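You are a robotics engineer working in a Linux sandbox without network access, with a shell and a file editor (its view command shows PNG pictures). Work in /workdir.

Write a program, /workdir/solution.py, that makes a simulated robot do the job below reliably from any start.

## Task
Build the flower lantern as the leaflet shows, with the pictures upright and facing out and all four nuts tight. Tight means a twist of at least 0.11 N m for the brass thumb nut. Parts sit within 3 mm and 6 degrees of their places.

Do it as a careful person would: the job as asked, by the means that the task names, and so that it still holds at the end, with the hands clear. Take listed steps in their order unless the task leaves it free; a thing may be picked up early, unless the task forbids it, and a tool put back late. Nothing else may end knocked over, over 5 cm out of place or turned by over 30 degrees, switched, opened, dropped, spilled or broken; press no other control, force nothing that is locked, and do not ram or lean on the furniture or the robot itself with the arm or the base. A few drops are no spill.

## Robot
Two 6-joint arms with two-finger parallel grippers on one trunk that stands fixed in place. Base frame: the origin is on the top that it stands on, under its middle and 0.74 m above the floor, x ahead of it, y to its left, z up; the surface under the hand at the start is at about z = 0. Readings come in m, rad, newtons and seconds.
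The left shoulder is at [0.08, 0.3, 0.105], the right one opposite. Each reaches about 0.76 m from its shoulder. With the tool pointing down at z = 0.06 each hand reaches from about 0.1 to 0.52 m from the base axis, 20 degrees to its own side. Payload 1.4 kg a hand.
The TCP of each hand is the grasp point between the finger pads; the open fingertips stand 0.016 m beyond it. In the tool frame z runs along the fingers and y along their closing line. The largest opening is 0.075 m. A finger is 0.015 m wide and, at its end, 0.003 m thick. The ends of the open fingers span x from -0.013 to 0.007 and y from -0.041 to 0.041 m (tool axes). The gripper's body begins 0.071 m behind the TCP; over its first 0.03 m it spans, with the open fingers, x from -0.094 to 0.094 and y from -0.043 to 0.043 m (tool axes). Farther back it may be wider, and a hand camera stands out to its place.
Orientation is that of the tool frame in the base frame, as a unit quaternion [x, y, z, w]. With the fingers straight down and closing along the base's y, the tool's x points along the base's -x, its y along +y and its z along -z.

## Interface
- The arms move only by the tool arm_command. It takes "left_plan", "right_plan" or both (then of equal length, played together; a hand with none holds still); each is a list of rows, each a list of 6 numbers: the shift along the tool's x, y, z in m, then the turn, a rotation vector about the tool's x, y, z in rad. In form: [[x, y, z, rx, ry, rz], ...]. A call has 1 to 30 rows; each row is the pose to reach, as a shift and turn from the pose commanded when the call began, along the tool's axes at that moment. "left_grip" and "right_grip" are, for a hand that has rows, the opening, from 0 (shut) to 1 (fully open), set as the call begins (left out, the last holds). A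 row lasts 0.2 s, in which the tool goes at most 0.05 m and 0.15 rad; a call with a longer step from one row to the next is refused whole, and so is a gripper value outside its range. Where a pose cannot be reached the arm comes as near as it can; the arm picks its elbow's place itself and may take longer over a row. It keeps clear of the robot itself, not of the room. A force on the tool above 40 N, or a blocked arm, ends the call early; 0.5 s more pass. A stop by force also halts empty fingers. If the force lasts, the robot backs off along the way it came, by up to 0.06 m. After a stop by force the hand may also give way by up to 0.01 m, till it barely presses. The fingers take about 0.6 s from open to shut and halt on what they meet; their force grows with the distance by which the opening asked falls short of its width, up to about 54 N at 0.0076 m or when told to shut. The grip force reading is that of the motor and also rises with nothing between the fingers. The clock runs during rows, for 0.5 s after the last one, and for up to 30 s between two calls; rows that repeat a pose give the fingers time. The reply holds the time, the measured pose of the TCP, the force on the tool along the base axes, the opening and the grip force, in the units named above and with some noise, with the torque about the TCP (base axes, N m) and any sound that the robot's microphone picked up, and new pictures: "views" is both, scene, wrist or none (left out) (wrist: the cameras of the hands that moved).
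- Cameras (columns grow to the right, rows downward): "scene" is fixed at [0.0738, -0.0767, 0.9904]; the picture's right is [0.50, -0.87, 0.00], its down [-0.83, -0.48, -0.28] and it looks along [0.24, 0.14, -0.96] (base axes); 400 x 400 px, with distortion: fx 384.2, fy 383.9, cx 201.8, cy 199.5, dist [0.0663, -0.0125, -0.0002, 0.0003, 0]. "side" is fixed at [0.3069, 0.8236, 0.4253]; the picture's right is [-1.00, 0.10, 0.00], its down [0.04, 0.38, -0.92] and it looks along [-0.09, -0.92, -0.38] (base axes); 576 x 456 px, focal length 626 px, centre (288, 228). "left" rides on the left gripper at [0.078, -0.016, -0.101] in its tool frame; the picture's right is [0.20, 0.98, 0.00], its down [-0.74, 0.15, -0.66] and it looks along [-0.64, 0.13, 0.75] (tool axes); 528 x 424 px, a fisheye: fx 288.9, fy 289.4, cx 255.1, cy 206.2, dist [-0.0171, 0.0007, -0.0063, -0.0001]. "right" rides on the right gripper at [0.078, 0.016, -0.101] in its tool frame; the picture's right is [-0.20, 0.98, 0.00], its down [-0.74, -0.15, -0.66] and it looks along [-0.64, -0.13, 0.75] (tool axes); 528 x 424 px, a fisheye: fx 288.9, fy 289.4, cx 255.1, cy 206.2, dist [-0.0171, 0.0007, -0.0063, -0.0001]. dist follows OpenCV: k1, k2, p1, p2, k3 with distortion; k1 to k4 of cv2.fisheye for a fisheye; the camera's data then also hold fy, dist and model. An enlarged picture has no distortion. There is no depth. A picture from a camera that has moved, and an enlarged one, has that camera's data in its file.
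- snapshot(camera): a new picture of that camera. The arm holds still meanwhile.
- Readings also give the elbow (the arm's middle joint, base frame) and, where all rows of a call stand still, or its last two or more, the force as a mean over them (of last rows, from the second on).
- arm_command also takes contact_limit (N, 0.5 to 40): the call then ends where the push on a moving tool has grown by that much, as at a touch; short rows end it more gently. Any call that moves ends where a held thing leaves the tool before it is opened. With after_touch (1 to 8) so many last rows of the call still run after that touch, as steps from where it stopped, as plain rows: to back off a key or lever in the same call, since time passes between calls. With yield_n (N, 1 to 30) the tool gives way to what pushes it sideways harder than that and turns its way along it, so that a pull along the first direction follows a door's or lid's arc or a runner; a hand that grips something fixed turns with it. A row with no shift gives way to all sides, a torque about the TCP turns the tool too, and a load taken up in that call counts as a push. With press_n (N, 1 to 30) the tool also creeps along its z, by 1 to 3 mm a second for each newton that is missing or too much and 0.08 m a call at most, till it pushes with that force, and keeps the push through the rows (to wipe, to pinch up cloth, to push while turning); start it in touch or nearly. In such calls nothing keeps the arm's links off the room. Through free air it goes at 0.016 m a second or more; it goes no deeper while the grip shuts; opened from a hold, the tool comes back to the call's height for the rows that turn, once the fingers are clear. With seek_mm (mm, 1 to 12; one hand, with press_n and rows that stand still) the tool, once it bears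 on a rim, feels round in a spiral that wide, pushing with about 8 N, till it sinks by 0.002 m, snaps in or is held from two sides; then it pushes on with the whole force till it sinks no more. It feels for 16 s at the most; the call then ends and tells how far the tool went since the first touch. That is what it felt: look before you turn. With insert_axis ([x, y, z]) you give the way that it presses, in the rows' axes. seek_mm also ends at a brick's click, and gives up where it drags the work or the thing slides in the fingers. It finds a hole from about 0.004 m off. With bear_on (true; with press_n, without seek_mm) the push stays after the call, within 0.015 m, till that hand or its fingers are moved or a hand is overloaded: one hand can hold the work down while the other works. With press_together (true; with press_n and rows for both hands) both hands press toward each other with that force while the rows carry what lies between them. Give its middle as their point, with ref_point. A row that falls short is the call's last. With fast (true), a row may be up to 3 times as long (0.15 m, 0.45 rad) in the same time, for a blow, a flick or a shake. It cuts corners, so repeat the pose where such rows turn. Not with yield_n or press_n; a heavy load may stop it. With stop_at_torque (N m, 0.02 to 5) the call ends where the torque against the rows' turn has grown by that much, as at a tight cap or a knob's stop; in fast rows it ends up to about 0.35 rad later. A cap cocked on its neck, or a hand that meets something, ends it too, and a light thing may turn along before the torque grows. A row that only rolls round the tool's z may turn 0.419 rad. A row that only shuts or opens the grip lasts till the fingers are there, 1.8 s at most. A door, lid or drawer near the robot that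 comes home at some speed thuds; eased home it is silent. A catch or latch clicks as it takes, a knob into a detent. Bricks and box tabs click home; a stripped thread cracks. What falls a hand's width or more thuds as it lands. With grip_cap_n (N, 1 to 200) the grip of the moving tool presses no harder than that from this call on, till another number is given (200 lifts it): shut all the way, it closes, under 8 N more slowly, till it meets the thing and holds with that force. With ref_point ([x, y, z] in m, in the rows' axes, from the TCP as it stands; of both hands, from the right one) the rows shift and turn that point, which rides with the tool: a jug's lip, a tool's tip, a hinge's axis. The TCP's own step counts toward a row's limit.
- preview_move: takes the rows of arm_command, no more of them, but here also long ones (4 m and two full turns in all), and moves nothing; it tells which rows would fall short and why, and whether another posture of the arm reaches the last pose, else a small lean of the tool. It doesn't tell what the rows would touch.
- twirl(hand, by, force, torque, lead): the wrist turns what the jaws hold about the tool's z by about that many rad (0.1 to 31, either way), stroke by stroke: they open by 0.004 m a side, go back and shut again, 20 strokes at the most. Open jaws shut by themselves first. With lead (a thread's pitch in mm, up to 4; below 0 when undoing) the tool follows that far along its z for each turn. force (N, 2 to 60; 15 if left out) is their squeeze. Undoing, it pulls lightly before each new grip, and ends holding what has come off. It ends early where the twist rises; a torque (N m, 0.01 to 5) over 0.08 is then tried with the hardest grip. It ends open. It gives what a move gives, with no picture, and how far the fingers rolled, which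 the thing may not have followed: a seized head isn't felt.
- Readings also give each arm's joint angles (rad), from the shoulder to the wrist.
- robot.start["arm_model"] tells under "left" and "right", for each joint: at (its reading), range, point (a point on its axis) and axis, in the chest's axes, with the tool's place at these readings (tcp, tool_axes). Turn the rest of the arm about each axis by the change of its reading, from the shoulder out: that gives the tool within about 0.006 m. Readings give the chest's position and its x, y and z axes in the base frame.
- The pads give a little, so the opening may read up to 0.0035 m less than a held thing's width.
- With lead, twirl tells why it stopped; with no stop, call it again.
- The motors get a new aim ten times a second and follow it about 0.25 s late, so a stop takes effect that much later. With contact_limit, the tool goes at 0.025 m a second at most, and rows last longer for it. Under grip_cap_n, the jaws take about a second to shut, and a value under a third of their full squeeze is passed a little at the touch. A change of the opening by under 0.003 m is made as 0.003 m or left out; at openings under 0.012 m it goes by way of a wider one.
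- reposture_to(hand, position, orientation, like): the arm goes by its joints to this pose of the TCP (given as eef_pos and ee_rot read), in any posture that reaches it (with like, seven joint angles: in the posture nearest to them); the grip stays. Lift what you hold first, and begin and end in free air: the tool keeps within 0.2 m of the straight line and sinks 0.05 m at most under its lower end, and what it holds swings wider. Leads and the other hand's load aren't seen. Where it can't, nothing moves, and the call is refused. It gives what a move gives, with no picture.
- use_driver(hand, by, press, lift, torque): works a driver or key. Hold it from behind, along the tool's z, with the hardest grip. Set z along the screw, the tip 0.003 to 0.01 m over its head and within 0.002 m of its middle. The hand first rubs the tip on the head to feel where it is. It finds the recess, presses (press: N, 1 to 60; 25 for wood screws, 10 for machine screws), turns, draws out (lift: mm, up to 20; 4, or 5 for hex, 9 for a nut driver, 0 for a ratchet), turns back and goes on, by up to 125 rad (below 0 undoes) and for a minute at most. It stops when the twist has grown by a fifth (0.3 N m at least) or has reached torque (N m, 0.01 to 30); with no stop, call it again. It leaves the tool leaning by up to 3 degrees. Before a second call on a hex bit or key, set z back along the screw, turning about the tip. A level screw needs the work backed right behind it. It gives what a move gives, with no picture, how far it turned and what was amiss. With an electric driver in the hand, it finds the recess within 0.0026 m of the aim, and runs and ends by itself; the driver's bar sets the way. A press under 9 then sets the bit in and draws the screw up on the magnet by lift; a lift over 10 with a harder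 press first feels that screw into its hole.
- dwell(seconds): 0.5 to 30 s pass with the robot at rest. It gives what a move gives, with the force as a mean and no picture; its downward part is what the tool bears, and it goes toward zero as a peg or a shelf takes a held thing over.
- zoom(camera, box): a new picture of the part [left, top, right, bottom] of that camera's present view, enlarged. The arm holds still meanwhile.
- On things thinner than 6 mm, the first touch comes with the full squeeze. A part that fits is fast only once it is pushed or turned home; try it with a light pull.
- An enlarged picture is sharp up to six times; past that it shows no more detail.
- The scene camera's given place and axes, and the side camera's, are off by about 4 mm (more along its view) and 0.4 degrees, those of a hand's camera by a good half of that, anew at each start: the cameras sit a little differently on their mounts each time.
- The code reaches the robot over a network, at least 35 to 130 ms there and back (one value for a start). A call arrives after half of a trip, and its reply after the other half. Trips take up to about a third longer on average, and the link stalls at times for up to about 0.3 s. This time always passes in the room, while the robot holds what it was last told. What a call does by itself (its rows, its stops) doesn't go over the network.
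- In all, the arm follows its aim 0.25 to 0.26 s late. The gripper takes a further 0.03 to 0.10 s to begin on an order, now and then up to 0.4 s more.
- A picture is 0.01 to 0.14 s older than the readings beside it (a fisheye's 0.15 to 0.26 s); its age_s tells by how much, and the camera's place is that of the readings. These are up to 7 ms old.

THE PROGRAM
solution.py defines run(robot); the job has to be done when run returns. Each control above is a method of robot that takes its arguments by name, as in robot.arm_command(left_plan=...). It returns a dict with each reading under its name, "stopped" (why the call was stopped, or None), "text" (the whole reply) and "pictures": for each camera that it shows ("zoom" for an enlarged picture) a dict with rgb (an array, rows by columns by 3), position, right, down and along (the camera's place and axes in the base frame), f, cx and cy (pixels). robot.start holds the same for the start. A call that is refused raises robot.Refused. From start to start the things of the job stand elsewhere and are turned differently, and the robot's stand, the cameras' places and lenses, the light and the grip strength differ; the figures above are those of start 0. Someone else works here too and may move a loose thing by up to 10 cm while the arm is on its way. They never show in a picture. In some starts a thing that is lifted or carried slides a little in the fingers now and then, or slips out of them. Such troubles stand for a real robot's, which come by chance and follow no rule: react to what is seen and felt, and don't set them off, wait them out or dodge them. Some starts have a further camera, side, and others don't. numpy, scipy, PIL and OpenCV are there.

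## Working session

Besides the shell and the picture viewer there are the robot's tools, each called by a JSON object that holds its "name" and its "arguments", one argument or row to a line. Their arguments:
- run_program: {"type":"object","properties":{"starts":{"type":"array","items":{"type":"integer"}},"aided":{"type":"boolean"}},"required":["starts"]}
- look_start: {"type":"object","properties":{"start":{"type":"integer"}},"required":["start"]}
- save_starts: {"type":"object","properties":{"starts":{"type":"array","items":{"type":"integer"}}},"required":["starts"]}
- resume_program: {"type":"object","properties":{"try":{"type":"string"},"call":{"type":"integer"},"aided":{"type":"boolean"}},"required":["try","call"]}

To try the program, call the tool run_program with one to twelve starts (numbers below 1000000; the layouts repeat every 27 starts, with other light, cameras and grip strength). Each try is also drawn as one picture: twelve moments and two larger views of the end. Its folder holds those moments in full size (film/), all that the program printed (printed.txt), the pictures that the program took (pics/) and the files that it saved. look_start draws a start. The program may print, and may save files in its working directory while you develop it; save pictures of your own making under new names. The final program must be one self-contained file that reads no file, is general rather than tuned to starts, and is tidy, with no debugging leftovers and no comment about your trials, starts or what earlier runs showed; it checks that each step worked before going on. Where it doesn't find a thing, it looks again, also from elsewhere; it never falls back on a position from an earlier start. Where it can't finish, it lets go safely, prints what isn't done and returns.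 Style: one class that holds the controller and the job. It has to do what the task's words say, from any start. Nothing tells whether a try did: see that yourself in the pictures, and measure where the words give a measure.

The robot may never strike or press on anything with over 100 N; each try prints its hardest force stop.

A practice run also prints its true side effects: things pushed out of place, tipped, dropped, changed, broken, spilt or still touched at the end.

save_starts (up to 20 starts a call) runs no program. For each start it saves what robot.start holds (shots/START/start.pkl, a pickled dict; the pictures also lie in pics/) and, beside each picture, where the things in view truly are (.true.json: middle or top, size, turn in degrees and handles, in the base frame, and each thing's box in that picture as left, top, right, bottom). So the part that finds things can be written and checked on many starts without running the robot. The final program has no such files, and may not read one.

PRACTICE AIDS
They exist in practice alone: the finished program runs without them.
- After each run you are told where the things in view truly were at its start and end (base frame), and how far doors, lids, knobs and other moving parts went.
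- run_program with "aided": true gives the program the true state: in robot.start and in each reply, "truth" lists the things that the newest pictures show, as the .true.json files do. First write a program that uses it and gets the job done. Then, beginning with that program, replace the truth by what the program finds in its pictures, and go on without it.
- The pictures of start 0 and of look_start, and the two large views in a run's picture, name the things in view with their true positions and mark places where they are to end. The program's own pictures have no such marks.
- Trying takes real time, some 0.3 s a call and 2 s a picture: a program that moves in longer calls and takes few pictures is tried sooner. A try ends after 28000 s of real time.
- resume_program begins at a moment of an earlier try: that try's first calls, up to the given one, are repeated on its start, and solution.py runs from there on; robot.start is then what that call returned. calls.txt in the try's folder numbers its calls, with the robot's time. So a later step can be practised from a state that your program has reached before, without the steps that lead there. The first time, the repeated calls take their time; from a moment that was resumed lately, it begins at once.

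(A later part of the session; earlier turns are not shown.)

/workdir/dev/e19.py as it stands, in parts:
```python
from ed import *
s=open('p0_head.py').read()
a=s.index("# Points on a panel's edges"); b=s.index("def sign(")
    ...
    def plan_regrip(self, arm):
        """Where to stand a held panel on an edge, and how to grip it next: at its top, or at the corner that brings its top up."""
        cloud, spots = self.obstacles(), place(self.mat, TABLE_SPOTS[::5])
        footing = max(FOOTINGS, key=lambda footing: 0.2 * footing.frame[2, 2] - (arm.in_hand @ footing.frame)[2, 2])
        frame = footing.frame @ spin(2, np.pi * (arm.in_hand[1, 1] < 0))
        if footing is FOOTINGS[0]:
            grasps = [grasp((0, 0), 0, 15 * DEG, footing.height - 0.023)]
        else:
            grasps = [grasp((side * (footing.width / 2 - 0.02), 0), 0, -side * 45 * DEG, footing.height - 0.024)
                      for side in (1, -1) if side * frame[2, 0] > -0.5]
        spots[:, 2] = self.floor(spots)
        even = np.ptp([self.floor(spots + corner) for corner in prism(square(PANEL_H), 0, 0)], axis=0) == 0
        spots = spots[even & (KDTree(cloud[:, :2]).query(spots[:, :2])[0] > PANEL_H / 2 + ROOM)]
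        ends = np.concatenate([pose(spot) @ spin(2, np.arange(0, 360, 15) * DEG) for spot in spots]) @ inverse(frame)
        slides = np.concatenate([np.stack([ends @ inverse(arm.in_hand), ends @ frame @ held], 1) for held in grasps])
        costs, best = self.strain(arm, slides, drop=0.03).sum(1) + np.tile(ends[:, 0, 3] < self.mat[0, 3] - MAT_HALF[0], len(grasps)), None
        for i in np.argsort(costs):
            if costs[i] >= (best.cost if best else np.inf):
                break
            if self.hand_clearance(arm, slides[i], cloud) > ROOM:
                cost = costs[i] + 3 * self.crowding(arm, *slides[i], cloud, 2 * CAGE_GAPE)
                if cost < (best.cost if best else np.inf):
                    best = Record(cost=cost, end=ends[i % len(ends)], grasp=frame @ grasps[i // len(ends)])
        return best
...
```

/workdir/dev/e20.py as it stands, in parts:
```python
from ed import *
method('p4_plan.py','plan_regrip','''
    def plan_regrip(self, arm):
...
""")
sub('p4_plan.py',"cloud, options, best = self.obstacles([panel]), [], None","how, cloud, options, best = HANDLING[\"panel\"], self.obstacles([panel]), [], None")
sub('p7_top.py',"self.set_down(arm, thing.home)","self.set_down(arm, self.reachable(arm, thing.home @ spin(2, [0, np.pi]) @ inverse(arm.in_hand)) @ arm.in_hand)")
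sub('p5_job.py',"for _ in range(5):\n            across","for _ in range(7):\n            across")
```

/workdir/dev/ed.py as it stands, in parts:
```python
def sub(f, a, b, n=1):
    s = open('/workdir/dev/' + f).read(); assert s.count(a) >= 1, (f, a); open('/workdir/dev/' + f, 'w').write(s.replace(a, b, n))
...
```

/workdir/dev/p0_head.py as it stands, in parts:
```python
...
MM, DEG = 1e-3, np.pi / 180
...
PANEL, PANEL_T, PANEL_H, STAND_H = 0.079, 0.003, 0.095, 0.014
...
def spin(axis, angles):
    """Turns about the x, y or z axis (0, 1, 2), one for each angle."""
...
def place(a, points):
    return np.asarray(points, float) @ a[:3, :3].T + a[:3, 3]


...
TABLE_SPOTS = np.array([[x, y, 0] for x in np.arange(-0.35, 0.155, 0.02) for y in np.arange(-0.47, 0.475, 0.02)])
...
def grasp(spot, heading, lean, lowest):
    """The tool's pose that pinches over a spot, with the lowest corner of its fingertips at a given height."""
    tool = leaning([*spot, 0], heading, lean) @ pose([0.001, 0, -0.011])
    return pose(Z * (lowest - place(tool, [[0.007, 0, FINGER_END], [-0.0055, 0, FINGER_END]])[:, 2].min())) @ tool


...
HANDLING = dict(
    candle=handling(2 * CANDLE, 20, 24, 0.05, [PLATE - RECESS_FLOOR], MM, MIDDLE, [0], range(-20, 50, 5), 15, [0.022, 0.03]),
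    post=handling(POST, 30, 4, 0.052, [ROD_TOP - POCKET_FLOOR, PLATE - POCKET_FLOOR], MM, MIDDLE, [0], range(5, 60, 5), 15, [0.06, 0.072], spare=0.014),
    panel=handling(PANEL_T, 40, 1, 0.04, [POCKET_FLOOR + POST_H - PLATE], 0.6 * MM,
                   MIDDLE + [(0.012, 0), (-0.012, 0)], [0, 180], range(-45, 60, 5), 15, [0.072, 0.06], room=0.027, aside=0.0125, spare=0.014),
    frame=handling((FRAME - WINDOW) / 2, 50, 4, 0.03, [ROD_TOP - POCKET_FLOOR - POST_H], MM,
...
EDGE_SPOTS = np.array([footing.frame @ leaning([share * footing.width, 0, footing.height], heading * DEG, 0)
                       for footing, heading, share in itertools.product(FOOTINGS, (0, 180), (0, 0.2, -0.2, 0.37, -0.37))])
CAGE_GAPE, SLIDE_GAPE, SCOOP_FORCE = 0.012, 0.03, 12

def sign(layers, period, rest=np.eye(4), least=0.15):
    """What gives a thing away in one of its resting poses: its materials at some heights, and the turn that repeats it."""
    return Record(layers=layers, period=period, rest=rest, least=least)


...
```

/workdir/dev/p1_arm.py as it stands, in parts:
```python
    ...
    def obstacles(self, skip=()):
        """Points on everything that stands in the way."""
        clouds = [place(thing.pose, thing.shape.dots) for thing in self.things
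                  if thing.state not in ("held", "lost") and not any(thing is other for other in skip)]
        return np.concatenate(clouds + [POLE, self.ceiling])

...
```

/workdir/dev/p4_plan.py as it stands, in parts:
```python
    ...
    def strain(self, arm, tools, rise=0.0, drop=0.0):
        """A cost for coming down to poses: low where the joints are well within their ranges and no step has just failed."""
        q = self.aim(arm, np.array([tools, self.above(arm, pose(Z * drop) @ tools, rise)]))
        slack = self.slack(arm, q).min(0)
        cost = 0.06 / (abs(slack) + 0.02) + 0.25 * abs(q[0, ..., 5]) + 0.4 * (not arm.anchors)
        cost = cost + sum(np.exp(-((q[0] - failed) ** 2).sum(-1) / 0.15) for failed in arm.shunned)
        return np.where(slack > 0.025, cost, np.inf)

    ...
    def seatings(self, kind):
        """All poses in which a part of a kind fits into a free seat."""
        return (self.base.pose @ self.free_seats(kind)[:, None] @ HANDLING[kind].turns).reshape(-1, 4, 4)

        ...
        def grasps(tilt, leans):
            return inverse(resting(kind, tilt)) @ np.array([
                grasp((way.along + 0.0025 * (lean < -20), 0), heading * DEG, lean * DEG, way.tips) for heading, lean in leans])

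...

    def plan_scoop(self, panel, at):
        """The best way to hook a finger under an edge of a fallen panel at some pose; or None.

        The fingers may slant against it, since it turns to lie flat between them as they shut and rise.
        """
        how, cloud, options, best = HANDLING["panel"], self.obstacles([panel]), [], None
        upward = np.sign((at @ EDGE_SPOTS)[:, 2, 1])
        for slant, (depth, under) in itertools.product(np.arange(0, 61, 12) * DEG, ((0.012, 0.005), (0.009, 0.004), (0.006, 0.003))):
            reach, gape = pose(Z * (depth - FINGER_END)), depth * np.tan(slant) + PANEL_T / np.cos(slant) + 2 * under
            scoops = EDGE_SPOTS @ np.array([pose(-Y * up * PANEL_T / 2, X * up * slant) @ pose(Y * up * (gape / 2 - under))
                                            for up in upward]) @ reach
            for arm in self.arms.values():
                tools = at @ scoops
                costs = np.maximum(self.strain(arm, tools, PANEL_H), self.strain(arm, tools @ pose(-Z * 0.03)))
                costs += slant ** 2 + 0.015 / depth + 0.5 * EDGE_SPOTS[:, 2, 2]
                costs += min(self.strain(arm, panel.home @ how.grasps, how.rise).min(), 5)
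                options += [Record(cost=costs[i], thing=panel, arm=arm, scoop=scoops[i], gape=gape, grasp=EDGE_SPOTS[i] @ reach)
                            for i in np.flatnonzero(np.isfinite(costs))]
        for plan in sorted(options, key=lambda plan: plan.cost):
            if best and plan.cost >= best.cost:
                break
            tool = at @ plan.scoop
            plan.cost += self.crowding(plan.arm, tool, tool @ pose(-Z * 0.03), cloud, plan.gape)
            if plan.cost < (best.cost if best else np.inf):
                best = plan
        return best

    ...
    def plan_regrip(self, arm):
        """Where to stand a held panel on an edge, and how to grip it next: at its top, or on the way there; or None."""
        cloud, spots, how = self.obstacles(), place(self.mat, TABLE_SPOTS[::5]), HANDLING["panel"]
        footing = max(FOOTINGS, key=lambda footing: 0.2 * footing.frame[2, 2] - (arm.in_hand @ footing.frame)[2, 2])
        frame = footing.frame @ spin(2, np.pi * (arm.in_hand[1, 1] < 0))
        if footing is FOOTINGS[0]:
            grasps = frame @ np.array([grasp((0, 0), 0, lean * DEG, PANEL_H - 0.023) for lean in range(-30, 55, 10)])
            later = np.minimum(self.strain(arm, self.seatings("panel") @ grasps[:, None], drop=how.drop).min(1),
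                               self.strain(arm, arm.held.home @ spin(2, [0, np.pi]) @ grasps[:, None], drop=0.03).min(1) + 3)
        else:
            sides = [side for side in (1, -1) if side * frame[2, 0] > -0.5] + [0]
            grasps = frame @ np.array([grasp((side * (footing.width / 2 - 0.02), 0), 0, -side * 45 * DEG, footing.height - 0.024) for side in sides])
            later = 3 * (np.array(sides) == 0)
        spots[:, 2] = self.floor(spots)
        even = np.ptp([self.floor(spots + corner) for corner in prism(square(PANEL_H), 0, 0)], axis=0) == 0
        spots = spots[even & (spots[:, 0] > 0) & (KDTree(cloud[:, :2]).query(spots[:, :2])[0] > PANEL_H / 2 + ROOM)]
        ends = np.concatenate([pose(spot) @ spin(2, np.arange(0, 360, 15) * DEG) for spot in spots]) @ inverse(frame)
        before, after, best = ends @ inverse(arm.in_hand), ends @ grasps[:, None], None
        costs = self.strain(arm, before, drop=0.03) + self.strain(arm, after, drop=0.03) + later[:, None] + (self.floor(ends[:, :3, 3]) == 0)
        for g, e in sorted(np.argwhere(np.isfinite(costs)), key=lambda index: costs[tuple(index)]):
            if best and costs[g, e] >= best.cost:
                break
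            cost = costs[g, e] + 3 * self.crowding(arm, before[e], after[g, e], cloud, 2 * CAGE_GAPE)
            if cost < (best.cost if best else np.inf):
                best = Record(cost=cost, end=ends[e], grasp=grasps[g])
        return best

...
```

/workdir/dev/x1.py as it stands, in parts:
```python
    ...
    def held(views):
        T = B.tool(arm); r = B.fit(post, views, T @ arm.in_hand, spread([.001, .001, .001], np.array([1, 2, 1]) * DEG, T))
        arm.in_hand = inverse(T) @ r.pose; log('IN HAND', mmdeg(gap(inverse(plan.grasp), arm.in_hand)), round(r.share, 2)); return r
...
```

```bash
cd /workdir/dev; cat t52.py; cat x12.py; cat x14.py; cat xh.py; cat ed.py
```

```text
"planning the recovery of fallen panels with an ideal robot"
from mock import *
from scipy.optimize import minimize
def rest_on(B,panel,xy,yaw,down):
    "lowest resting pose of a panel near level over the known things"
    cloud=B.obstacles([panel]); cloud=cloud[(np.linalg.norm(cloud[:,:2]-xy,axis=1)<.07)&(cloud[:,2]<.04)]
    g=np.array([[x,y,0] for x in np.arange(-.07,.07,.003) for y in np.arange(-.07,.07,.003)])+np.r_[xy,0]; g[:,2]=B.floor(g); cloud=np.r_[cloud,g]
    l=(cloud[:,:2]-xy)@turn(Z*yaw)[:2,:2]; ins=(abs(l)<[PANEL/2,PANEL_H/2]).all(1); l=l[ins]; z=cloud[ins,2]
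    from scipy.optimize import linprog
    r=linprog([0,0,1],A_ub=-np.c_[l,np.ones(len(l))],b_ub=-z,bounds=[(-1,1)]*3).x
    return pose([*xy,r[2]+.0015],Z*yaw)@pose(rotation=np.array([np.arctan(r[1]),-np.arctan(r[0]),0]))@spin(0,-np.pi/2)@pose(-Z*PANEL_H/2)@FLIPS[down*3]
for s in [int(a) for a in sys.argv[2:]]:
  for seed in range(int(sys.argv[1])):
    B,R=mock(s,seed); rng=np.random.default_rng(seed+100*s); R.width=.003
    B.unseen=np.ones(len(TABLE_SPOTS)); B.ceiling=B.clutter(); B.things=[t for t in B.things if t.kind!='stand']
    for a in B.arms.values(): B.rise(a); a.anchors=9
    for a in B.arms.values(): B.park(a)
    for k in ('candle','post'):
        for t in B.loose(k): t.seat=t.on_base=B.free_seats(k)[0]; t.state='placed'
    panels=sorted(B.loose('panel'),key=lambda t:t.pose[0,3])
    for t in panels: t.home=level(t.pose); t.shape=SHAPES['panel']; B.holder('stand',t.home); t.seat=None
    p=panels.pop(rng.integers(4))
    for t in panels: t.seat=t.on_base=B.free_seats('panel')[0]; t.state='placed'
    B.put(B.base,B.base.pose); p.seat=B.free_seats('panel')[0]
    d=rng.choice([-1,1]); xy=p.home[:2,3]+[d*rng.uniform(.02,.05),-rng.uniform(0,.05)]
    if os.environ.get('FLAT'): xy=place(B.mat,[rng.uniform(-.09,.09),rng.uniform(-.25,.25),0])[:2]
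    p.pose=rest_on(B,p,xy,-d*np.pi/2+rng.normal()*.4,int(d<0)); p.state='fallen'
    out=[f'{s}/{seed} at {(place(p.pose,Z*.0475)*1e3).round()} tilt {90-abs(90-np.arccos(p.pose[2,1])/DEG):.0f} n {90-np.arccos(abs(p.pose[2,1]))/DEG:.0f}']
    t0=time.process_time()
    try:
        plan=B.plan_scoop(p,p.pose)
        if not plan and (sl:=B.plan_slide(p)):
            out.append(f'SLIDE {sl.arm.name[0]} {((sl.tools[1]-sl.tools[0])[:2,3]*1e3).round()} {time.process_time()-t0:.0f}s'); B.slide(sl); p.state='fallen'; plan=B.plan_scoop(p,p.pose)
        if not plan: print(*out,'NO SCOOP',round(time.process_time()-t0)); continue
        tl=p.pose@plan.scoop
        out.append(f"{plan.arm.name[0]} c{plan.cost:.1f} room {B.hand_clearance(plan.arm,tl[None],B.obstacles([p]),plan.gape)*1e3:.1f} slant {np.linalg.norm(gap(plan.scoop,plan.grasp)[3:])/DEG:.0f} g {(place(plan.grasp,Z*.016)*1e3).round()[::2]} {time.process_time()-t0:.0f}s")
        old=B.plan_regrip
        def pr(arm):
            r=old(arm); out.append(f'R{r.cost:.1f}{(place(r.end,Z*.0475)[:2]*1e3).round()}' if r else 'R-'); return r
        B.plan_regrip=pr
        B.advance('panel'); B.turn_upright(plan.arm); q=B.plan_seating_held(plan.arm); out.append(f'seat {q.cost:.1f}' if q else 'no seat')
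        B.advance('panel'); out.append(p.state)
    except Exception as e:
        out.append('FAIL '+repr(e)+' '.join(f'{f.name}:{f.lineno}' for f in traceback.extract_tb(e.__traceback__)[1:]))
    print(*out,f'{time.process_time()-t0:.0f}s',flush=True)
DROPS = {}
def _drop(old=LanternBuilder.insert):
    def new(B, arm, seat):
        kind = arm.held.kind
        if kind in DROPS:
            tilt = DROPS.pop(kind) * DEG
            spot = B.free_spots(arm.held)[24::24]
            at = level(B.held_pose(arm)); opts = [pose(s[:3, 3] + Z * .05, at[:3, :3]) @ inverse(arm.in_hand) @ pose(rotation=Y * tilt * sg) for s in sorted(spot[:8], key=lambda s: np.linalg.norm((s - at)[:3, 3])) for sg in (1, -1)]
            opts = [o for o in opts if B.hand_clearance(arm, o[None], B.obstacles()) > .01]
            B.travel(arm, B.reachable(arm, opts)); log('DROP', kind)
            B.grip(arm, .075); B.grip(arm, 0, rows=4); raise Trouble('dropped for a test')
        return old(B, arm, seat)
    LanternBuilder.insert = new
_drop()
def run(robot):
    global VERBOSE
    VERBOSE = 2
    if _os.getcwd().endswith(('170', '189')): DROPS.update(candle=55, frame=0)
    job(begin(robot))
def snap(B, arm, panel, tag):
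    v = B.zoom(arm.lens if not setattr(arm.lens, 'pose', B.eye(arm)) else 0, place(B.tool(arm), prism(square(.07), -.01, .06)))
    cv2.imwrite(f'x{SPY.n}.png', np.clip(v.rgb, 0, 255).astype(np.uint8)[::-1, ::-1, ::-1])
    ts = [t for t in SPY.truth if t['name'].endswith('panel')]; t = min(ts, key=lambda t: np.linalg.norm(t['centre'] - B.tool(arm)[:3, 3] + X * .03))
    log('SNAP', tag, 'open', round(arm.opening * 1e3, 1), 'ff', SPY.last[arm.name + '_finger_force'], 'tool', B.tool(arm)[:3, 3] * 1e3, 'F', arm.force, t['centre'], t['tilt'])
def pinch(B, arm, panel, held, height):
    snap(B, arm, panel, 'open')
    t = B.tool(arm)
    try:
        B.grip(arm, arm.width - .015, 12, rows=1); snap(B, arm, panel, 'contact')
        for h in (3, 6, 10, 15, 22, 30, 45, 60):
            B.glide(arm, pose(Z * h * MM) @ t, stride=.004, hold=0, width=0, grip_cap_n=12); snap(B, arm, panel, 'up')
            if arm.opening < .0015: break
    finally: 1 / 0
LanternBuilder.pinch = pinch
def run(robot):
    global VERBOSE
    VERBOSE = 2
    B = load_state(robot, '/workdir/runs/037_start187/state204.pkl')
    B.failures = (KeyError,)
    job(B, lambda: None)
def before_method(name, before):
    old = getattr(LanternBuilder, name)
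    def new(self, *a, **k):
        before(self, *a, **k); return old(self, *a, **k)
    setattr(LanternBuilder, name, new)
def _lean(G): return round(np.arctan2(-G[2, 0], -G[2, 2]) / DEG)
for _n in ('install', 'steer', 'set_aside'):
    before_method(_n, lambda B, p, _n=_n: log('==', _n.upper(), p.thing.kind, p.arm.name, *(('at', p.start[:3, 3] * 1e3, 'lean', _lean(p.grasp)) if hasattr(p, 'start') else ('held',)), 'cost', round(p.cost, 1), *((f'turn {wrap(yaw_of(p.bases[-1]) - yaw_of(B.base.pose)) / DEG:.0f}', (p.bases[-1] - B.base.pose)[:2, 3] * 1e3) if _n == 'steer' else ())))
wrap_method('take', lambda B, r, p: log('TOOK', p.thing.kind, 'opening', p.arm.opening, mmdeg(gap(inverse(p.grasp), p.arm.in_hand))))
wrap_method('enter', lambda B, r, arm, *a: log('   lag', round(r * 1e3, 1), 'F', arm.force))
wrap_method('sight', lambda B, g, arm, seat: log('   REL', arm.held.kind, mmdeg(gap(g, B.held_pose(arm))), 'F', arm.force))
wrap_method('tighten', lambda B, r, *a: log('   TWIST', round(r.max(), 3), r * 100))
wrap_method('install', lambda B, r, p: log('   SEATED', p.thing.kind, mmdeg(gap(p.thing.seat, p.thing.on_base))))
wrap_method('steer', lambda B, r, p: log('   STEERED', mmdeg(gap(p.bases[-1], B.base.pose))))
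def _refit(B, r, arm, thing, *a):
    if thing.kind == 'nut' and thing.state == 'placed': log('   nut', r, mmdeg(gap(thing.seat, thing.on_base))[:22])
wrap_method('refit', _refit)
def vs_truth(thing, at):
    h = dict(base=.135, post=POST_H, panel=PANEL_H, frame=.008, nut=NUT_H, candle=.061, roof=ROOF_H)[thing.kind]
    c = place(at, Z * h / 2); ts = [t for t in getattr(SPY, 'truth', []) if t['name'].endswith(thing.kind)]
    if not ts: return ''
    t = min(ts, key=lambda t: np.linalg.norm(t['centre'] - c)); return f"T{np.round((c - t['centre']) * 1e3, 1)} tilt {tilt_of(at) / DEG:.1f}/{t['tilt']}"
wrap_method('refit_held', lambda B, r, arm, views: log('   HELD', mmdeg(gap(B.plan_now, arm.in_hand)), vs_truth(arm.held, B.held_pose(arm))))
def _took(B, r, p): B.plan_now = p.arm.in_hand; log('   GRIPPED', vs_truth(p.thing, B.held_pose(p.arm)))
wrap_method('take', _took)
wrap_method('settle', lambda B, r, *a, **k: r or log('   not settled'))
def true(B, *names, low=.0):
    seen = {}
    for cam in ('scene', 'side'):
        if cam in CAMS or cam == 'scene':
            try: seen.update({(t['name'], tuple(t['centre'])): t for t in B.robot.snapshot(camera=cam).get('truth', [])})
            except Exception: pass
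    for t in seen.values():
        if any(t['name'].endswith(n) for n in names) and t['centre'][2] > low: log('      TRUE', t['name'], t['centre'], t['yaw'], t['tilt'])
CAMS = ('side',)
KINDS = ('candle', 'post', 'panel', 'frame', 'nut', 'roof')
def _ms(B, t):
    import sys; t = sys.exc_info()[1]
    log('TROUBLE', t, ' '.join(f'{f.name}:{f.lineno}' for f in _tb.extract_tb(t.__traceback__)[1:] if f.name != 'new'))
before_method('make_safe', _ms)
def _desc(t): return f"{t.kind}{np.round(t.pose[:3, 3] * 1e3).astype(int)}t{tilt_of(t.pose) / DEG:.0f} {vs_truth(t, t.pose @ (spin(0, -3 * DEG) if t.kind == 'panel' else np.eye(4)))}"
wrap_method('adopt', lambda B, r, t: log('FOUND', _desc(t)))
wrap_method('explore', lambda B, r: log('explored', B.working.name, len(B.views)))
wrap_method('survey', lambda B, r: (log('SURVEYED lost:', [t.kind for t in B.lost()]), save_state(B)))
wrap_method('advance', lambda B, r, k: save_state(B))
wrap_method('make_safe', lambda B, r, k: save_state(B))
wrap_method('relocate', lambda B, r, t, views, *a: t.state == 'loose' and log('RELOCATED', r, _desc(t)))
def job(B, first=None):
    try:
        if first: B.find_mat = first
        B.run(); log('END', B.undone()); print(round(SPY.time), 's')
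    except Exception as e:
        log('CRASH', repr(e), ' '.join(f'{f.name}:{f.lineno}' for f in _tb.extract_tb(e.__traceback__)[1:] if f.name != 'new')); save_state(B); print('CRASH', repr(e), SPY.time)
    finally: flush()

def _swing(old=LanternBuilder.swing):
    def new(B, arm, tools, width):
        t = SPY.time; r = old(B, arm, tools, width)
        log('   swing', 'shut' if width < .02 else 'open', len(tools), f'{SPY.time - t:.1f}s twist {r:.3f} open {arm.opening * 1e3:.1f}', 'dq', (B.joints(arm, arm.command) - arm.q) * 1e3, 'off', (B.tool(arm) - tools[-1])[:3, 3] * 1e3, 'q', arm.q)
        return r
    LanternBuilder.swing = new
_swing()
def _pt(B, p):
    ts = [t for t in getattr(SPY, 'truth', []) if t['name'].endswith('panel')]; at = B.held_pose(B.working) if p.state == 'held' else p.pose; c = place(at, Z * PANEL_H / 2)
    t = min(ts, key=lambda t: np.linalg.norm(t['centre'] - c)) if ts else None
    return f"{p.state} {np.round(c * 1e3)} up {np.round(at[:3, 2], 2)} n {np.round(at[:3, 1], 2)} " + (f"T{np.round((c - t['centre']) * 1e3, 1)} tilt {tilt_of(at) / DEG:.1f}/{t['tilt']}" if t else '')
wrap_method('detect_fallen', lambda B, r, p: log('FALLEN?', _pt(B, p)))
before_method('scoop', lambda B, p: log('== SCOOP', p.arm.name, f'cost {p.cost:.1f} gape {p.gape * 1e3:.0f} slant {np.linalg.norm(gap(p.scoop, p.grasp)[3:]) / DEG:.0f}', place(p.grasp, Z * .016) * 1e3, _pt(B, p.thing)))
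def _pinched(B, r, arm, p, held): B.plan_now = arm.in_hand; log('PINCHED', arm.opening, place(inverse(arm.in_hand), Z * .016) * 1e3, mmdeg(gap(inverse(held), arm.in_hand)), _pt(B, p))
wrap_method('pinch', _pinched)
wrap_method('plan_regrip', lambda B, r, arm: log('== REGRIP', r and (round(r.cost, 1), place(r.end, Z * .0475) * 1e3, place(r.grasp, Z * .016) * 1e3)))
def _dump(B, p):
    _pickle.dump({k: ([Record(**{**vars(w), 'fields': {}, 'rgb': w.rgb.astype(np.float16), 'items': {}}) for w in v] if k == 'views' else v) for k, v in vars(B).items() if k not in ('robot', 'failures', 'find_mat')}, open(f'views{SPY.n}.pkl', 'wb'))
before_method('detect_fallen', _dump)
def sub(f, a, b, n=1):
    s = open('/workdir/dev/' + f).read(); assert s.count(a) >= 1, (f, a); open('/workdir/dev/' + f, 'w').write(s.replace(a, b, n))
def method(f, name, text):
    "replaces a method of the class"
    import re
    s = open('/workdir/dev/' + f).read(); m = re.search(r'^(    @staticmethod\n)?    def ' + name + r'\(.*?(?=^    def |^    @|^    # ---|^\S|\Z)', s, re.S | re.M)
    tail = '\n' if m.end() < len(s) and text else ''
    open('/workdir/dev/' + f, 'w').write(s[:m.start()] + (text.strip('\n') + '\n' if text else '') + tail + s[m.end():])
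```

```bash
cd /workdir/dev; cat p1_arm.py
```

```text
    # ------------------------------------------------------------------ kinematics and the arms' errors

    @staticmethod
    def forward(arm, q):
        """The tool's poses for joint angles."""
        q, s = np.moveaxis(q, -1, 0), arm.side
        return (pose(FOOT * [1, s, 1]) @ spin(2, -s * q[0]) @ pose(X * SHOULDER) @ spin(1, q[1]) @ pose(Z * UPPER)
                @ spin(1, q[2] - BEND) @ pose(Z * FORE) @ spin(1, q[3] + BEND) @ pose(Z * WRIST)
                @ spin(0, -s * (q[4] - np.pi / 2)) @ spin(2, -s * q[5]) @ pose(TOOL))

    @staticmethod
    def joints(arm, tools):
        """The joint angles for tool poses; beyond the arm's reach, the elbow's is out of range."""
        s = arm.side
        x, y, z = np.moveaxis(tools[..., :3, 3] - tools[..., :3, :3] @ TOOL - FOOT * [1, s, 1], -1, 0)
        swing = np.arctan2(y, x)
        rest = spin(2, -swing) @ tools
        pitch, sway = np.arctan2(rest[..., 0, 2], rest[..., 2, 2]) % (2 * np.pi), -np.arcsin(np.clip(rest[..., 1, 2], -1, 1))
        rest = spin(0, -sway) @ spin(1, -pitch) @ rest
        out, up = np.hypot(x, y) - SHOULDER - WRIST * np.sin(pitch), z - WRIST * np.cos(pitch)
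        elbow = np.arccos(np.clip((out ** 2 + up ** 2 - UPPER ** 2 - FORE ** 2) / (2 * UPPER * FORE), -1, 1))
        shoulder = np.arctan2(out, up) - np.arctan2(FORE * np.sin(elbow), UPPER + FORE * np.cos(elbow))
        elbow = elbow + BEND
        return np.stack([-s * swing, shoulder, elbow, pitch - shoulder - elbow, np.pi / 2 - s * sway,
                         -s * np.arctan2(rest[..., 1, 0], rest[..., 0, 0])], -1)

    def slack(self, arm, q):
        """How far joint angles are from their stops, and from folding the hand onto the arm's foot or upper arm."""
        tools, upper = self.forward(self.arms["left"], q * [0, 1, 1, 1, 1, 1]), spin(1, q[..., 1])[..., :3, 2]
        true = q + self.joint_error(arm, q, arm.error)
        slack = np.min([q - Q_MIN, Q_MAX - q, true - Q_MIN + OVERTRAVEL, Q_MAX + OVERTRAVEL - true], axis=0).min(-1)
        for centre, radius in HAND_BALLS:
            point = (tools @ centre)[..., :3] - FOOT
            from_foot, point = point - Z * np.clip(point[..., 2:], -FOOT[2], 0), point - X * SHOULDER
            from_arm = point - upper * np.clip((point * upper).sum(-1, keepdims=True), 0, UPPER)
            slack = np.minimum(slack, 3 * (np.linalg.norm([from_foot, from_arm], axis=-1).min(0) - radius))
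        return slack

    @staticmethod
    def joint_error(arm, q, error):
        pitches = np.cumsum(q[..., 1:4], -1) - [0, BEND, 0]
        levers = np.cumsum((np.sin(pitches) * [UPPER, FORE, 0.15])[..., ::-1], -1)[..., ::-1]
        total = error[OFFSET] + error[GAIN] * (q - Q_USUAL) + error[LASH] * arm.lash + error[PLAY]
        total[..., 1:4] += error[SAG] * (levers - [0.3, 0.27, 0.03])
        return total

    @staticmethod
    def foot_error(arm, error):
        foot = FOOT * [1, arm.side, 1]
        return pose(foot + error[FOOT_ERROR][:3], error[FOOT_ERROR][3:]) @ pose(-foot)

    def tool(self, arm, q=None, error=None):
        """Where the tool truly is, now or at other readings."""
        q, error = arm.q if q is None else q, arm.error if error is None else error
        return self.foot_error(arm, error) @ self.forward(arm, q + self.joint_error(arm, q, error))

    def eye(self, arm, error=None):
        """Where a hand's camera truly is."""
        error = arm.error if error is None else error
        return self.tool(arm, error=error) @ arm.mount @ pose(error[MOUNT][:3], error[MOUNT][3:])

    def aim(self, arm, tools):
        """The readings at which the tool truly has these poses."""
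        q = self.joints(arm, inverse(self.foot_error(arm, arm.error)) @ tools)
        return q - self.joint_error(arm, q - self.joint_error(arm, q, arm.error), arm.error)

    def eye_slope(self, arm):
        eye = self.eye(arm)
        return np.array([gap(eye, self.eye(arm, arm.error + step)) for step in 1e-5 * np.eye(len(arm.error))]).T / 1e-5

    def eye_cov(self, arm):
        slope = self.eye_slope(arm)
        return slope @ arm.cov @ slope.T

    def learn(self, arm, eye, information):
        """Updates an arm's error model with a measured pose of its camera (an iterated Kalman step)."""
        before, noise = arm.error, inverse(information + np.eye(6)) + spread(0.05 * MM, 0.02 * DEG)
        for _ in range(2):
            slope = self.eye_slope(arm)
            gain = arm.cov @ slope.T @ inverse(slope @ arm.cov @ slope.T + noise)
            arm.error = before + gain @ (gap(self.eye(arm), eye) + slope @ (arm.error - before))
        cov = arm.cov - gain @ slope @ arm.cov
        arm.cov = (cov + cov.T) / 2

    def set_reading(self, arm, read):
        """Takes a new reading of the tool; the joints' play is forgotten as they move."""
        arm.read, q = read, self.joints(arm, read)
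        if arm.q is not None:
            keep = np.ones(len(arm.error))
            keep[PLAY] = np.exp(-np.maximum(abs(q - arm.q) - 0.001, 0) / 0.15 - 0.002)
            arm.error = arm.error * keep
            arm.cov = arm.cov * np.outer(keep, keep) + np.diag((1 - keep ** 2) * ERROR_SIZES ** 2)
            arm.lash = np.clip(arm.lash + (q - arm.q) / np.maximum(-arm.error[LASH], BACKLASH), -1, 1)
        arm.q = q

    # ------------------------------------------------------------------ moving

    def take_readings(self, reply):
        for name, arm in self.arms.items():
            self.set_reading(arm, pose(reply[name + "_eef_pos"], Rotation.from_quat(reply[name + "_ee_rot"]).as_matrix()))
            arm.opening, arm.force, arm.torque = (np.array(reply[f"{name}_{key}"]) for key in ("opening", "contact_force", "torque"))

    def send(self, arm, reads, width=None, **options):
        """Commands a row of poses, given as readings. Returns whether the robot went through with them."""
        if width is not None:
            arm.width = min(width, FULL_OPENING)
            options[arm.name + "_grip"] = arm.width / FULL_OPENING
        for first in range(0, len(reads), 30):
            steps = inverse(arm.command) @ reads[first:first + 30]
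            rows = np.c_[steps[:, :3, 3], Rotation.from_matrix(steps[:, :3, :3]).as_rotvec()]
            reply = self.robot.arm_command(**{arm.name + "_plan": rows.tolist()}, **options)
            self.take_readings(reply)
            self.stopped = bool(reply["stopped"]) or "out of reach" in reply["text"]
            if self.stopped:
                self.restart(arm, reply[arm.name + "_joint angles"])
                return False
            arm.command = reads[first:first + 30][-1]
        return True

    def restart(self, arm, posture):
        """After a move that was cut short: commands the pose that the tool has, from which the next rows count."""
        arm.command, arm.bias = arm.read, np.zeros(6)
        with contextlib.suppress(self.robot.Refused):
            self.take_readings(self.robot.reposture_to(
                hand=arm.name, position=arm.read[:3, 3].tolist(), like=[float(angle) for angle in posture],
                orientation=Rotation.from_matrix(arm.read[:3, :3]).as_quat().tolist()))

    def follow(self, arm, corners, stride=0.045, hold=1, **options):
        """Moves along straight lines between joint angles, in rows no longer than a stride."""
        path, most = [self.joints(arm, arm.command)], 0.435 if options.get("fast") else 0.135
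        for corner in np.clip(corners, Q_MIN + 0.003, Q_MAX - 0.003):
            count = 1
            while True:
                leg = np.linspace(path[-1], corner, count + 1)
                reads = self.forward(arm, leg)
                turns = Rotation.from_matrix(reads[:-1, :3, :3].transpose(0, 2, 1) @ reads[1:, :3, :3]).magnitude()
                longest = max(np.linalg.norm(np.diff(reads[:, :3, 3], axis=0), axis=1).max() / stride, turns.max() / most)
                if longest <= 1:
                    break
                count = max(count + 1, int(count * longest))
            path += list(leg[1:])
        return self.send(arm, self.forward(arm, np.array(path[1:] + path[-1:] * hold)), **options)

    def glide(self, arm, *targets, stride=0.015, lead=1.0, **options):
        """Moves the tool along straight lines, leading each joint by what its backlash and friction hold back."""
        stops = [self.tool(arm), *targets]
        path = self.aim(arm, np.concatenate([line(a, b, stride, 0.11) for a, b in itertools.pairwise(stops)]))
        if self.slack(arm, path).min() < -0.004:
            raise Trouble("a pose is out of reach")
        way = np.tanh((np.diff(np.r_[[arm.q], path], axis=0) * (len(path) / 0.0015)) ** 3)
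        arm.goal = path[-1] + (arm.lash - way[-1]) * arm.error[LASH]
        path += (arm.lash - way) * arm.error[LASH] + lead * STICTION * way + arm.bias
        return self.follow(arm, path, **options)

    def settle(self, arm, target, within, points=((0, 0, 0),), axes=np.eye(4), tries=10):
        """Repeats a move till some points of the tool frame are in place, within a length along each axis.

        Returns whether they came near, and were not held up by something.
        """
        def miss():
            return np.linalg.norm((place(self.tool(arm), points) - place(target, points)) @ axes[:3, :3] / within, axis=1).max()

        bias = arm.bias
        for attempt in range(tries):
            if miss() < 1 + attempt / tries:
                return True
            self.glide(arm, target, lead=0.6, hold=0)
            arm.bias = np.clip(arm.bias + 0.3 * np.clip(arm.goal - arm.q, -0.005, 0.005), -0.02, 0.02)
        if miss() > 3:
            arm.bias = bias
        return miss() <= 3

    def drag(self, arm, targets):
        """Moves the tool through some poses against friction, leading each joint by as much as it has lagged."""
        lead, stops = np.zeros(6), [self.tool(arm), *targets]
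        path = self.aim(arm, np.concatenate([line(a, b, 0.012, 0.2) for a, b in itertools.pairwise(stops)]))
        for q in [*path, path[-1], path[-1]]:
            if not self.follow(arm, [q + lead], stride=0.008, hold=0):
                return
            lead = np.clip(lead + 0.6 * (q - arm.q), -DRAG_TORQUES / STIFFNESS, DRAG_TORQUES / STIFFNESS)
        self.follow(arm, [arm.q])

    def grip(self, arm, width, force=200, rows=2):
        """Opens or shuts the fingers where they are."""
        self.send(arm, np.array([arm.command] * rows), width, grip_cap_n=force)

    # ------------------------------------------------------------------ keeping clear

    def floor(self, points):
        """The height of the mat, or of the bare top, under some points."""
        return MAT_TOP * (abs(place(inverse(self.mat), points)[..., :2]) < MAT_HALF).all(-1)

    def obstacles(self, skip=()):
        """Points on everything that stands in the way."""
        clouds = [place(thing.pose, thing.shape.dots) for thing in self.things
                  if thing.state not in ("held", "lost") and not any(thing is other for other in skip)]
        return np.concatenate(clouds + [POLE, self.ceiling])

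    def clearance(self, parts, cloud, floor=True):
        """The least distance of shapes, each at a row of poses, from a cloud of points, the floor and the leaflet."""
        least = 0.03
        for shape, poses in parts:
            corners = shape.corners @ poses[:, :3, :3].transpose(0, 2, 1) + poses[:, None, :3, 3]
            on_mat = place(inverse(self.mat), corners)
            over = (abs(on_mat[..., :2]) < MAT_HALF + 0.003).all(-1)
            leaflet = (MAT_HALF[0] + LEAFLET_GAP - on_mat[..., 0]) * np.cos(LEAFLET_LEAN) + corners[..., 2] * np.sin(LEAFLET_LEAN)
            least = min(least, leaflet.min(), (corners[..., 2] - over * MAT_TOP).min() + (0.002 if floor else 0.03))
            for at, low, high in zip(poses, corners.min(1) - least, corners.max(1) + least):
                near = cloud[((cloud > low) & (cloud < high)).all(1)]
                if len(near):
                    local = np.c_[(near - at[:3, 3]) @ at[:3, :3], np.ones(len(near))].T
                    least = min(least, *((planes @ local).max(0).min() for planes in shape.solids))
                if least < 0:
                    return least
        return least

    def hand_clearance(self, arm, tools, cloud, width=None):
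        """The clearance of a hand at a row of poses, with what it holds unless another opening is given; the other arm is parked."""
        parts = [(gripper_shape(arm.side, round((arm.opening if width is None else width) / MM)), tools)]
        if arm.held and width is None:
            parts.append((arm.held.shape, tools @ arm.in_hand))
        return self.clearance(parts, np.r_[cloud, PARKED_ARM * [1, -arm.side, 1]])

    def route(self, arm, goal, width):
        """The corners of the shortest way to some joint angles through a roadmap, keeping clear of everything.

        Only near its ends may the way be as narrow as they are. A held thing, which may slide, gets more room.
        """
        ends, cloud = np.array([arm.q, goal]), self.obstacles()
        heights = np.array([0.02, 0.04, 0.07, 0.1, 0.14, 0.2])
        raised = self.aim(arm, np.concatenate([pose(Z * height) @ self.tool(arm, ends) for height in heights]))
        swung = np.concatenate([ends - np.eye(6)[1] * height / 0.33 for height in heights])
        high = np.c_[ends[:, 0], np.tile(PARKED[1:], (2, 1))]
        plain = np.r_[ends, raised, swung, high, (high + ends) / 2, (high + swung[-4:-2]) / 2]
        scattered = np.repeat(swung, 6, axis=0) + self.rng.normal(size=(6 * len(swung), 6)) * [0.12, 0.1, 0.15, 0.2, 0.15, 0.2]
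        margins, tips = (0.024, 0.014, 0.005)[not arm.held:], self.tool(arm, ends)[:, :2, 3]
        for margin, nodes in itertools.product(margins, (plain, np.r_[plain, scattered])):
            room = np.array([self.hand_clearance(arm, self.tool(arm, q)[None], cloud, width) for q in nodes])
            nodes = nodes[np.r_[True, True, ((room > margin) & (self.slack(arm, nodes) > 0.01))[2:]]]
            lengths, free = np.linalg.norm((nodes[:, None] - nodes) * LEVERS, axis=2) + 0.02, set()

            def is_free(i, j):
                leg = np.linspace(nodes[i], nodes[j], int(lengths[i, j] / 0.008))
                tools, slack = self.tool(arm, leg), self.slack(arm, leg)
                away = np.linalg.norm(tools[:, None, :2, 3] - tips, axis=2)
                enough = np.minimum((room[:2] - 0.001 + 0.15 * np.maximum(away - 0.015, 0)).min(1), margin)
                return slack.min() >= min(slack[0], slack[-1], 0) and all(
                    self.hand_clearance(arm, tools[k, None], cloud, width) >= enough[k] for k in self.rng.permutation(len(leg)))

            for _ in range(400):
                before, way = dijkstra(lengths, indices=1, return_predecessors=True)[1], [0]
                if before[0] < 0:
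                    break
                while way[-1] != 1:
                    way.append(before[way[-1]])
                for i, j in itertools.pairwise(way):
                    if (i, j) not in free and not is_free(i, j):
                        lengths[i, j] = lengths[j, i] = 0
                        break
                    free.add((i, j))
                else:
                    return nodes[way[1:]]
        raise Trouble(f"the {arm.name} hand finds no free way")

    def travel(self, arm, target, width=None):
        """Goes to a pose round everything that stands in the way; if it is stopped, it goes back to the last corner."""
        arm.goal = self.aim(arm, target)
        if self.slack(arm, arm.goal) < 0:
            raise Trouble("a pose is out of reach")
        way = np.r_[[arm.q], self.route(arm, arm.goal, width)] + arm.bias
        if not self.follow(arm, way[1:], width=width) or abs(arm.q - arm.goal).max() > 0.1:
            misses = np.linalg.norm((np.linspace(way[:-1], way[1:]) - arm.q) * LEVERS, axis=2).min(0)
            self.follow(arm, [way[misses.argmin()]])
            raise Trouble(f"the {arm.name} hand was stopped on its way")
```

```bash
cd /workdir/dev; python3 - <<'E'
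from ed import *
sub('p4_plan.py', """        upward = np.sign((at @ EDGE_SPOTS)[:, 2, 1])
""", """        upward = np.sign((at @ EDGE_SPOTS)[:, 2, 1])
        later = {arm.name: self.bestow_costs(arm, panel, how.grasps).min() for arm in self.arms.values()}
""")
sub('p4_plan.py', """                costs += slant ** 2 + 0.015 / depth + 0.5 * EDGE_SPOTS[:, 2, 2]
                costs += min(self.strain(arm, panel.home @ how.grasps, how.rise).min(), 5)
""", """                costs += slant ** 2 + 0.015 / depth + 0.5 * EDGE_SPOTS[:, 2, 2] + later[arm.name]
""")
sub('p4_plan.py', """        how, cloud, options, best = HANDLING["panel"], self.obstacles([panel]), [], None
""", """        cloud, options, best = self.obstacles([panel]), [], None
""")
sub('p4_plan.py', "self.bestow_costs(arm, panel, how.grasps)", "self.stowing(arm, panel, TOP_GRASPS)")
sub('p4_plan.py', """    def plan_scoop(self""", """    def stowing(self, arm, panel, grasps):
        \"\"\"For some grasps of a panel: a cost for bringing it to a seat, or else back into its stand.\"\"\"
        return np.minimum(self.strain(arm, self.seatings("panel") @ grasps[:, None], drop=HANDLING["panel"].drop).min(1),
                          self.strain(arm, panel.home @ spin(2, [0, np.pi]) @ grasps[:, None], drop=0.03).min(1) + 1.5)

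    def plan_scoop(self""")
sub('p4_plan.py', """            grasps = frame @ np.array([grasp((0, 0), 0, lean * DEG, PANEL_H - 0.023) for lean in range(-30, 55, 10)])
            later = np.minimum(self.strain(arm, self.seatings("panel") @ grasps[:, None], drop=how.drop).min(1),
                               self.strain(arm, arm.held.home @ spin(2, [0, np.pi]) @ grasps[:, None], drop=0.03).min(1) + 3)
""", """            grasps = frame @ TOP_GRASPS
            later = 2 * self.stowing(arm, arm.held, grasps)
""")
sub('p4_plan.py', """cloud, spots, how = self.obstacles(), place(self.mat, TABLE_SPOTS[::5]), HANDLING["panel"]""", """cloud, spots = self.obstacles(), place(self.mat, TABLE_SPOTS[::5])""")
sub('p0_head.py', """CAGE_GAPE, SLIDE""", """TOP_GRASPS = np.array([grasp((0, 0), 0, lean * DEG, PANEL_H - 0.023) for lean in range(-30, 55, 10)])
CAGE_GAPE, SLIDE""")
E
cat mock.py | head -60; (FLAT=1 timeout 500 python3 t52.py 6 25 8 > a.txt 2>&1 &) ; FLAT=1 timeout 500 python3 t52.py 6 2 1 > b.txt 2>&1; sleep 20; cat a.txt b.txt | cut -c1-260
```

```text
"ideal robot: checks the planning and the code paths of the whole job"
from off import *
import traceback
class Ideal:
    def __init__(s,B):
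        s.B=B; s.t=0; s.n=0; s.cmd={n:a.read.copy() for n,a in B.arms.items()}; s.read=dict(s.cmd); s.open={n:.075 for n in B.arms}; s.width=0; s.looks=0; s.clip=0
    def reply(s):
        r=dict(stopped=None,time_s=s.t,text='')
        for n in s.cmd:
            r.update({n+'_eef_pos':s.read[n][:3,3],n+'_ee_rot':Rotation.from_matrix(s.read[n][:3,:3]).as_quat(),n+'_opening':s.open[n],n+'_contact_force':[0,0,0],n+'_torque':[0,0,0]})
        return r
    def arm_command(s,fast=False,**k):
        s.n+=1
        for n,a in s.B.arms.items():
            rows=k.get(n+'_plan')
            if rows is None: continue
            assert 1<=len(rows)<=30
            P=[np.eye(4)]+[pose(r[:3],r[3:]) for r in rows]
            for p,q in zip(P,P[1:]):
                g=gap(p,q); assert np.linalg.norm(g[:3])<=.05*(3 if fast else 1) and np.linalg.norm(g[3:])<=.15*(3 if fast else 1),g
            s.cmd[n]=s.cmd[n]@P[-1]; q=B.joints(a,s.cmd[n])
            d=q-a.q; q=a.q+np.sign(d)*np.maximum(abs(d)-STICTION*.8,0)
            s.read[n]=B.forward(a,np.clip(q,Q_MIN,Q_MAX)); s.t+=.2*len(rows)+.6
            if n+'_grip' in k: s.open[n]=max(k[n+'_grip']*.075,s.width)
        return s.reply()
def mock(s,seed):
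    global B
    B=fake(s); R=B.robot=Ideal(B); rng=np.random.default_rng(seed); B.rng=rng
    for a in B.arms.values(): a.error=rng.normal(size=39)*ERROR_SIZES*.8; a.error[LASH]=-.1*DEG; a.error[PLAY]=0
    def look(arm,*sub): arm.anchors+=1; R.t+=.6; R.looks+=1; return []
    B.look=look; B.fit=lambda thing,views,at,prior,*a,**k: Record(pose=at,share=1.,cov=prior,count=99)
    take,tighten=B.take,B.tighten
    def take2(plan): R.width=HANDLING[plan.thing.kind].width; return take(plan)
    B.take=take2; B.tighten=lambda *a: tighten(*a)*0+.24
    return B,R
if __name__=='__main__':
  seed=int(os.environ.get('SEED',0))
  for s in [int(a) for a in sys.argv[1:]] or LAYOUTS:
    B,R=mock(s,seed*100+s); out=[]; t0=time.process_time()
    for name in ('install','steer','set_aside'):
        def f(plan,old=getattr(B,name),name=name): out.append(dict(install='',steer='S',set_aside='T')[name]+f'{plan.arm.name[0]}{plan.cost:.1f}'+(('/%.0f'%(1e3*(np.linalg.norm(B.obstacles([B.base,*B.placed(),*B.loose('nut')])[:,:2]-plan.bases[-1][:2,3],axis=1).min()-.092))) if name=='steer' and plan.thing.kind!='frame' else '')); return old(plan)
        setattr(B,name,f)
    try:
        B.unseen=np.ones(len(TABLE_SPOTS)); B.keep=lambda *a:0
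        for t in B.things:
            t.seat=None
            if t.kind=='panel': t.pose=level(t.pose); t.shape=SHAPES[list(RACKS)[0]]
        B.things=[t for t in B.things if t.kind!='stand']
        def relocate(thing,views,guesses,blur=0): return True
        B.relocate=relocate
        B.ceiling=B.clutter()
        for a in B.arms.values(): B.rise(a)
        for a in B.arms.values(): B.park(a)
        k=0; last=None
        while B.undone():
            kind=B.undone()[0]
            if kind!=last: out.append(kind[:3]+':'); k=0; last=kind
            B.advance(kind); k+=1; assert k<20
        for a in B.arms.values(): B.park(a)
        out.append('r '+' '.join(str(round(min(np.linalg.norm((n.pose[:3,3]-FOOT*[1,sd,1])[:2]) for sd in (1,-1))*100)) for n in B.placed('nut')))
25/0 at [361. 190.  17.] tilt 9 n 81 l c3.4 room 4.4 slant 24 g [-30.  12.] 0s R3.0[ 65. 130.] R1.2[ 245. -110.] seat 0.5 placed 8s
25/1 at [391. -83.  27.] tilt 0 n 90 l c6.2 room 2.2 slant 60 g [-34.  66.] 0s R1.9[125.  50.] R6.0[ 245. -110.] no seat lost 3s
25/2 at [239. -85.  14.] tilt 4 n 86 SLIDE l [-42. -79.] 3s l c4.3 room 3.1 slant 60 g [-27.  12.] 4s R2.7[ 65. 130.] R1.1[ 245. -110.] seat 0.4 placed 7s
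25/3 at [253. 307.  24.] tilt 0 n 90 SLIDE l [12. 81.] 2s l c4.2 room 4.4 slant 60 g [30. 12.] 2s R2.2[125.  50.] R3.9[ 65. 130.] seat 0.4 placed 5s
25/4 at [265. 174.  37.] tilt 24 n 66 l c4.4 room 4.7 slant 60 g [-16.  12.] 0s R2.0[125.  50.] R5.5[  5. 110.] R1.9[  45. -110.] FAIL Trouble('the left hand finds no free way')turn_upright:1676 bring_down:1591 travel:722 route:715 9s
25/5 at [355. -11.  27.] tilt 0 n 90 l c4.3 room 2.1 slant 36 g [29. 86.] 0s R2.4[125.  50.] seat 0.3 placed 2s
8/0 at [ 403. -460.   25.] tilt 18 n 72 r c3.5 room 10.4 slant 36 g [-29.  83.] 0s R2.0[158. -33.] seat 0.2 placed 2s
8/1 at [355. -26.  24.] tilt 0 n 90 l c4.3 room 3.8 slant 36 g [29. 86.] 0s R5.2[139.  27.] no seat lost 1s
8/2 at [299. -88.  23.] tilt 2 n 88 r c5.4 room 4.3 slant 36 g [29.  9.] 0s R1.6[139.  27.] R5.1[139.  27.] R1.5[139.  27.] R6.1[  90. -552.] no seat lost 4s
2/0 at [307.  87.  38.] tilt 25 n 65 r c5.3 room 6.8 slant 60 g [29.  9.] 0s R1.5[135.  20.] R5.0[175.   0.] R1.4[155.  60.] R- FAIL Trouble('the panel cannot be turned upright')turn_upright:1681 2s
2/1 at [382. 142.  33.] tilt 16 n 74 l c5.0 room 5.6 slant 60 g [-27.  28.] 0s R2.1[175. 100.] R5.5[ 155. -140.] no seat lost 2s
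2/2 at [399. -50.  34.] tilt 10 n 80 r c3.2 room 7.7 slant 24 g [-29.  83.] 0s R5.1[115. -20.] no seat lost 1s
2/3 at [317. -41.  27.] tilt 6 n 84 l c4.3 room 6.9 slant 36 g [-27.  48.] 0s R1.5[155. -40.] R3.3[135. 120.] seat 0.3 placed 2s
2/4 at [ 315. -195.   20.] tilt 12 n 78 l c7.7 room 3.8 slant 60 g [-34.  12.] 0s R2.2[175. 100.] R5.6[ 155. -140.] no seat lost 2s
2/5 at [309.   9.  32.] tilt 26 n 64 l c5.0 room 6.6 slant 48 g [-16.  12.] 0s R1.5[155. -40.] R5.1[175. 100.] R1.4[155. -40.] R3.5[175. 100.] seat 0.5 placed 2s
1/0 at [283. -13.  24.] tilt 0 n 90 r c4.0 room 4.4 slant 48 g [16.  9.] 0s R0.7[ 275. -500.] R3.4[  15. -520.] R1.9[ 275. -500.] seat 0.2 placed 3s
1/1 at [ 381. -353.   30.] tilt 4 n 86 r c3.1 room 7.0 slant 36 g [16. 12.] 0s R0.9[ 275. -500.] R4.1[ 295. -460.] R0.7[ 275. -500.] R5.3[ 275. -500.] no seat lost 2s
1/2 at [ 329. -158.   18.] tilt 10 n 80 r c3.4 room 5.4 slant 48 g [-30.  66.] 0s R0.7[ 275. -500.] R5.2[ 275. -500.] no seat lost 2s
1/3 at [430. -71.  24.] tilt 13 n 77 r c2.5 room 4.3 slant 36 g [29. 86.] 0s R4.3[ 275. -500.] no seat lost 2s
1/4 at [ 298. -312.   24.] tilt 0 n 90 r c3.5 room 5.1 slant 48 g [-30.  12.] 0s R1.1[ 295. -460.] R1.0[ 275. -500.] seat 0.4 placed 2s
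1/5 at [ 366. -302.   34.] tilt 22 n 68 l c4.1 room 10.0 slant 36 g [-27.  48.] 0s R1.7[135. -80.] R6.1[115. -20.] no seat lost 2s
```

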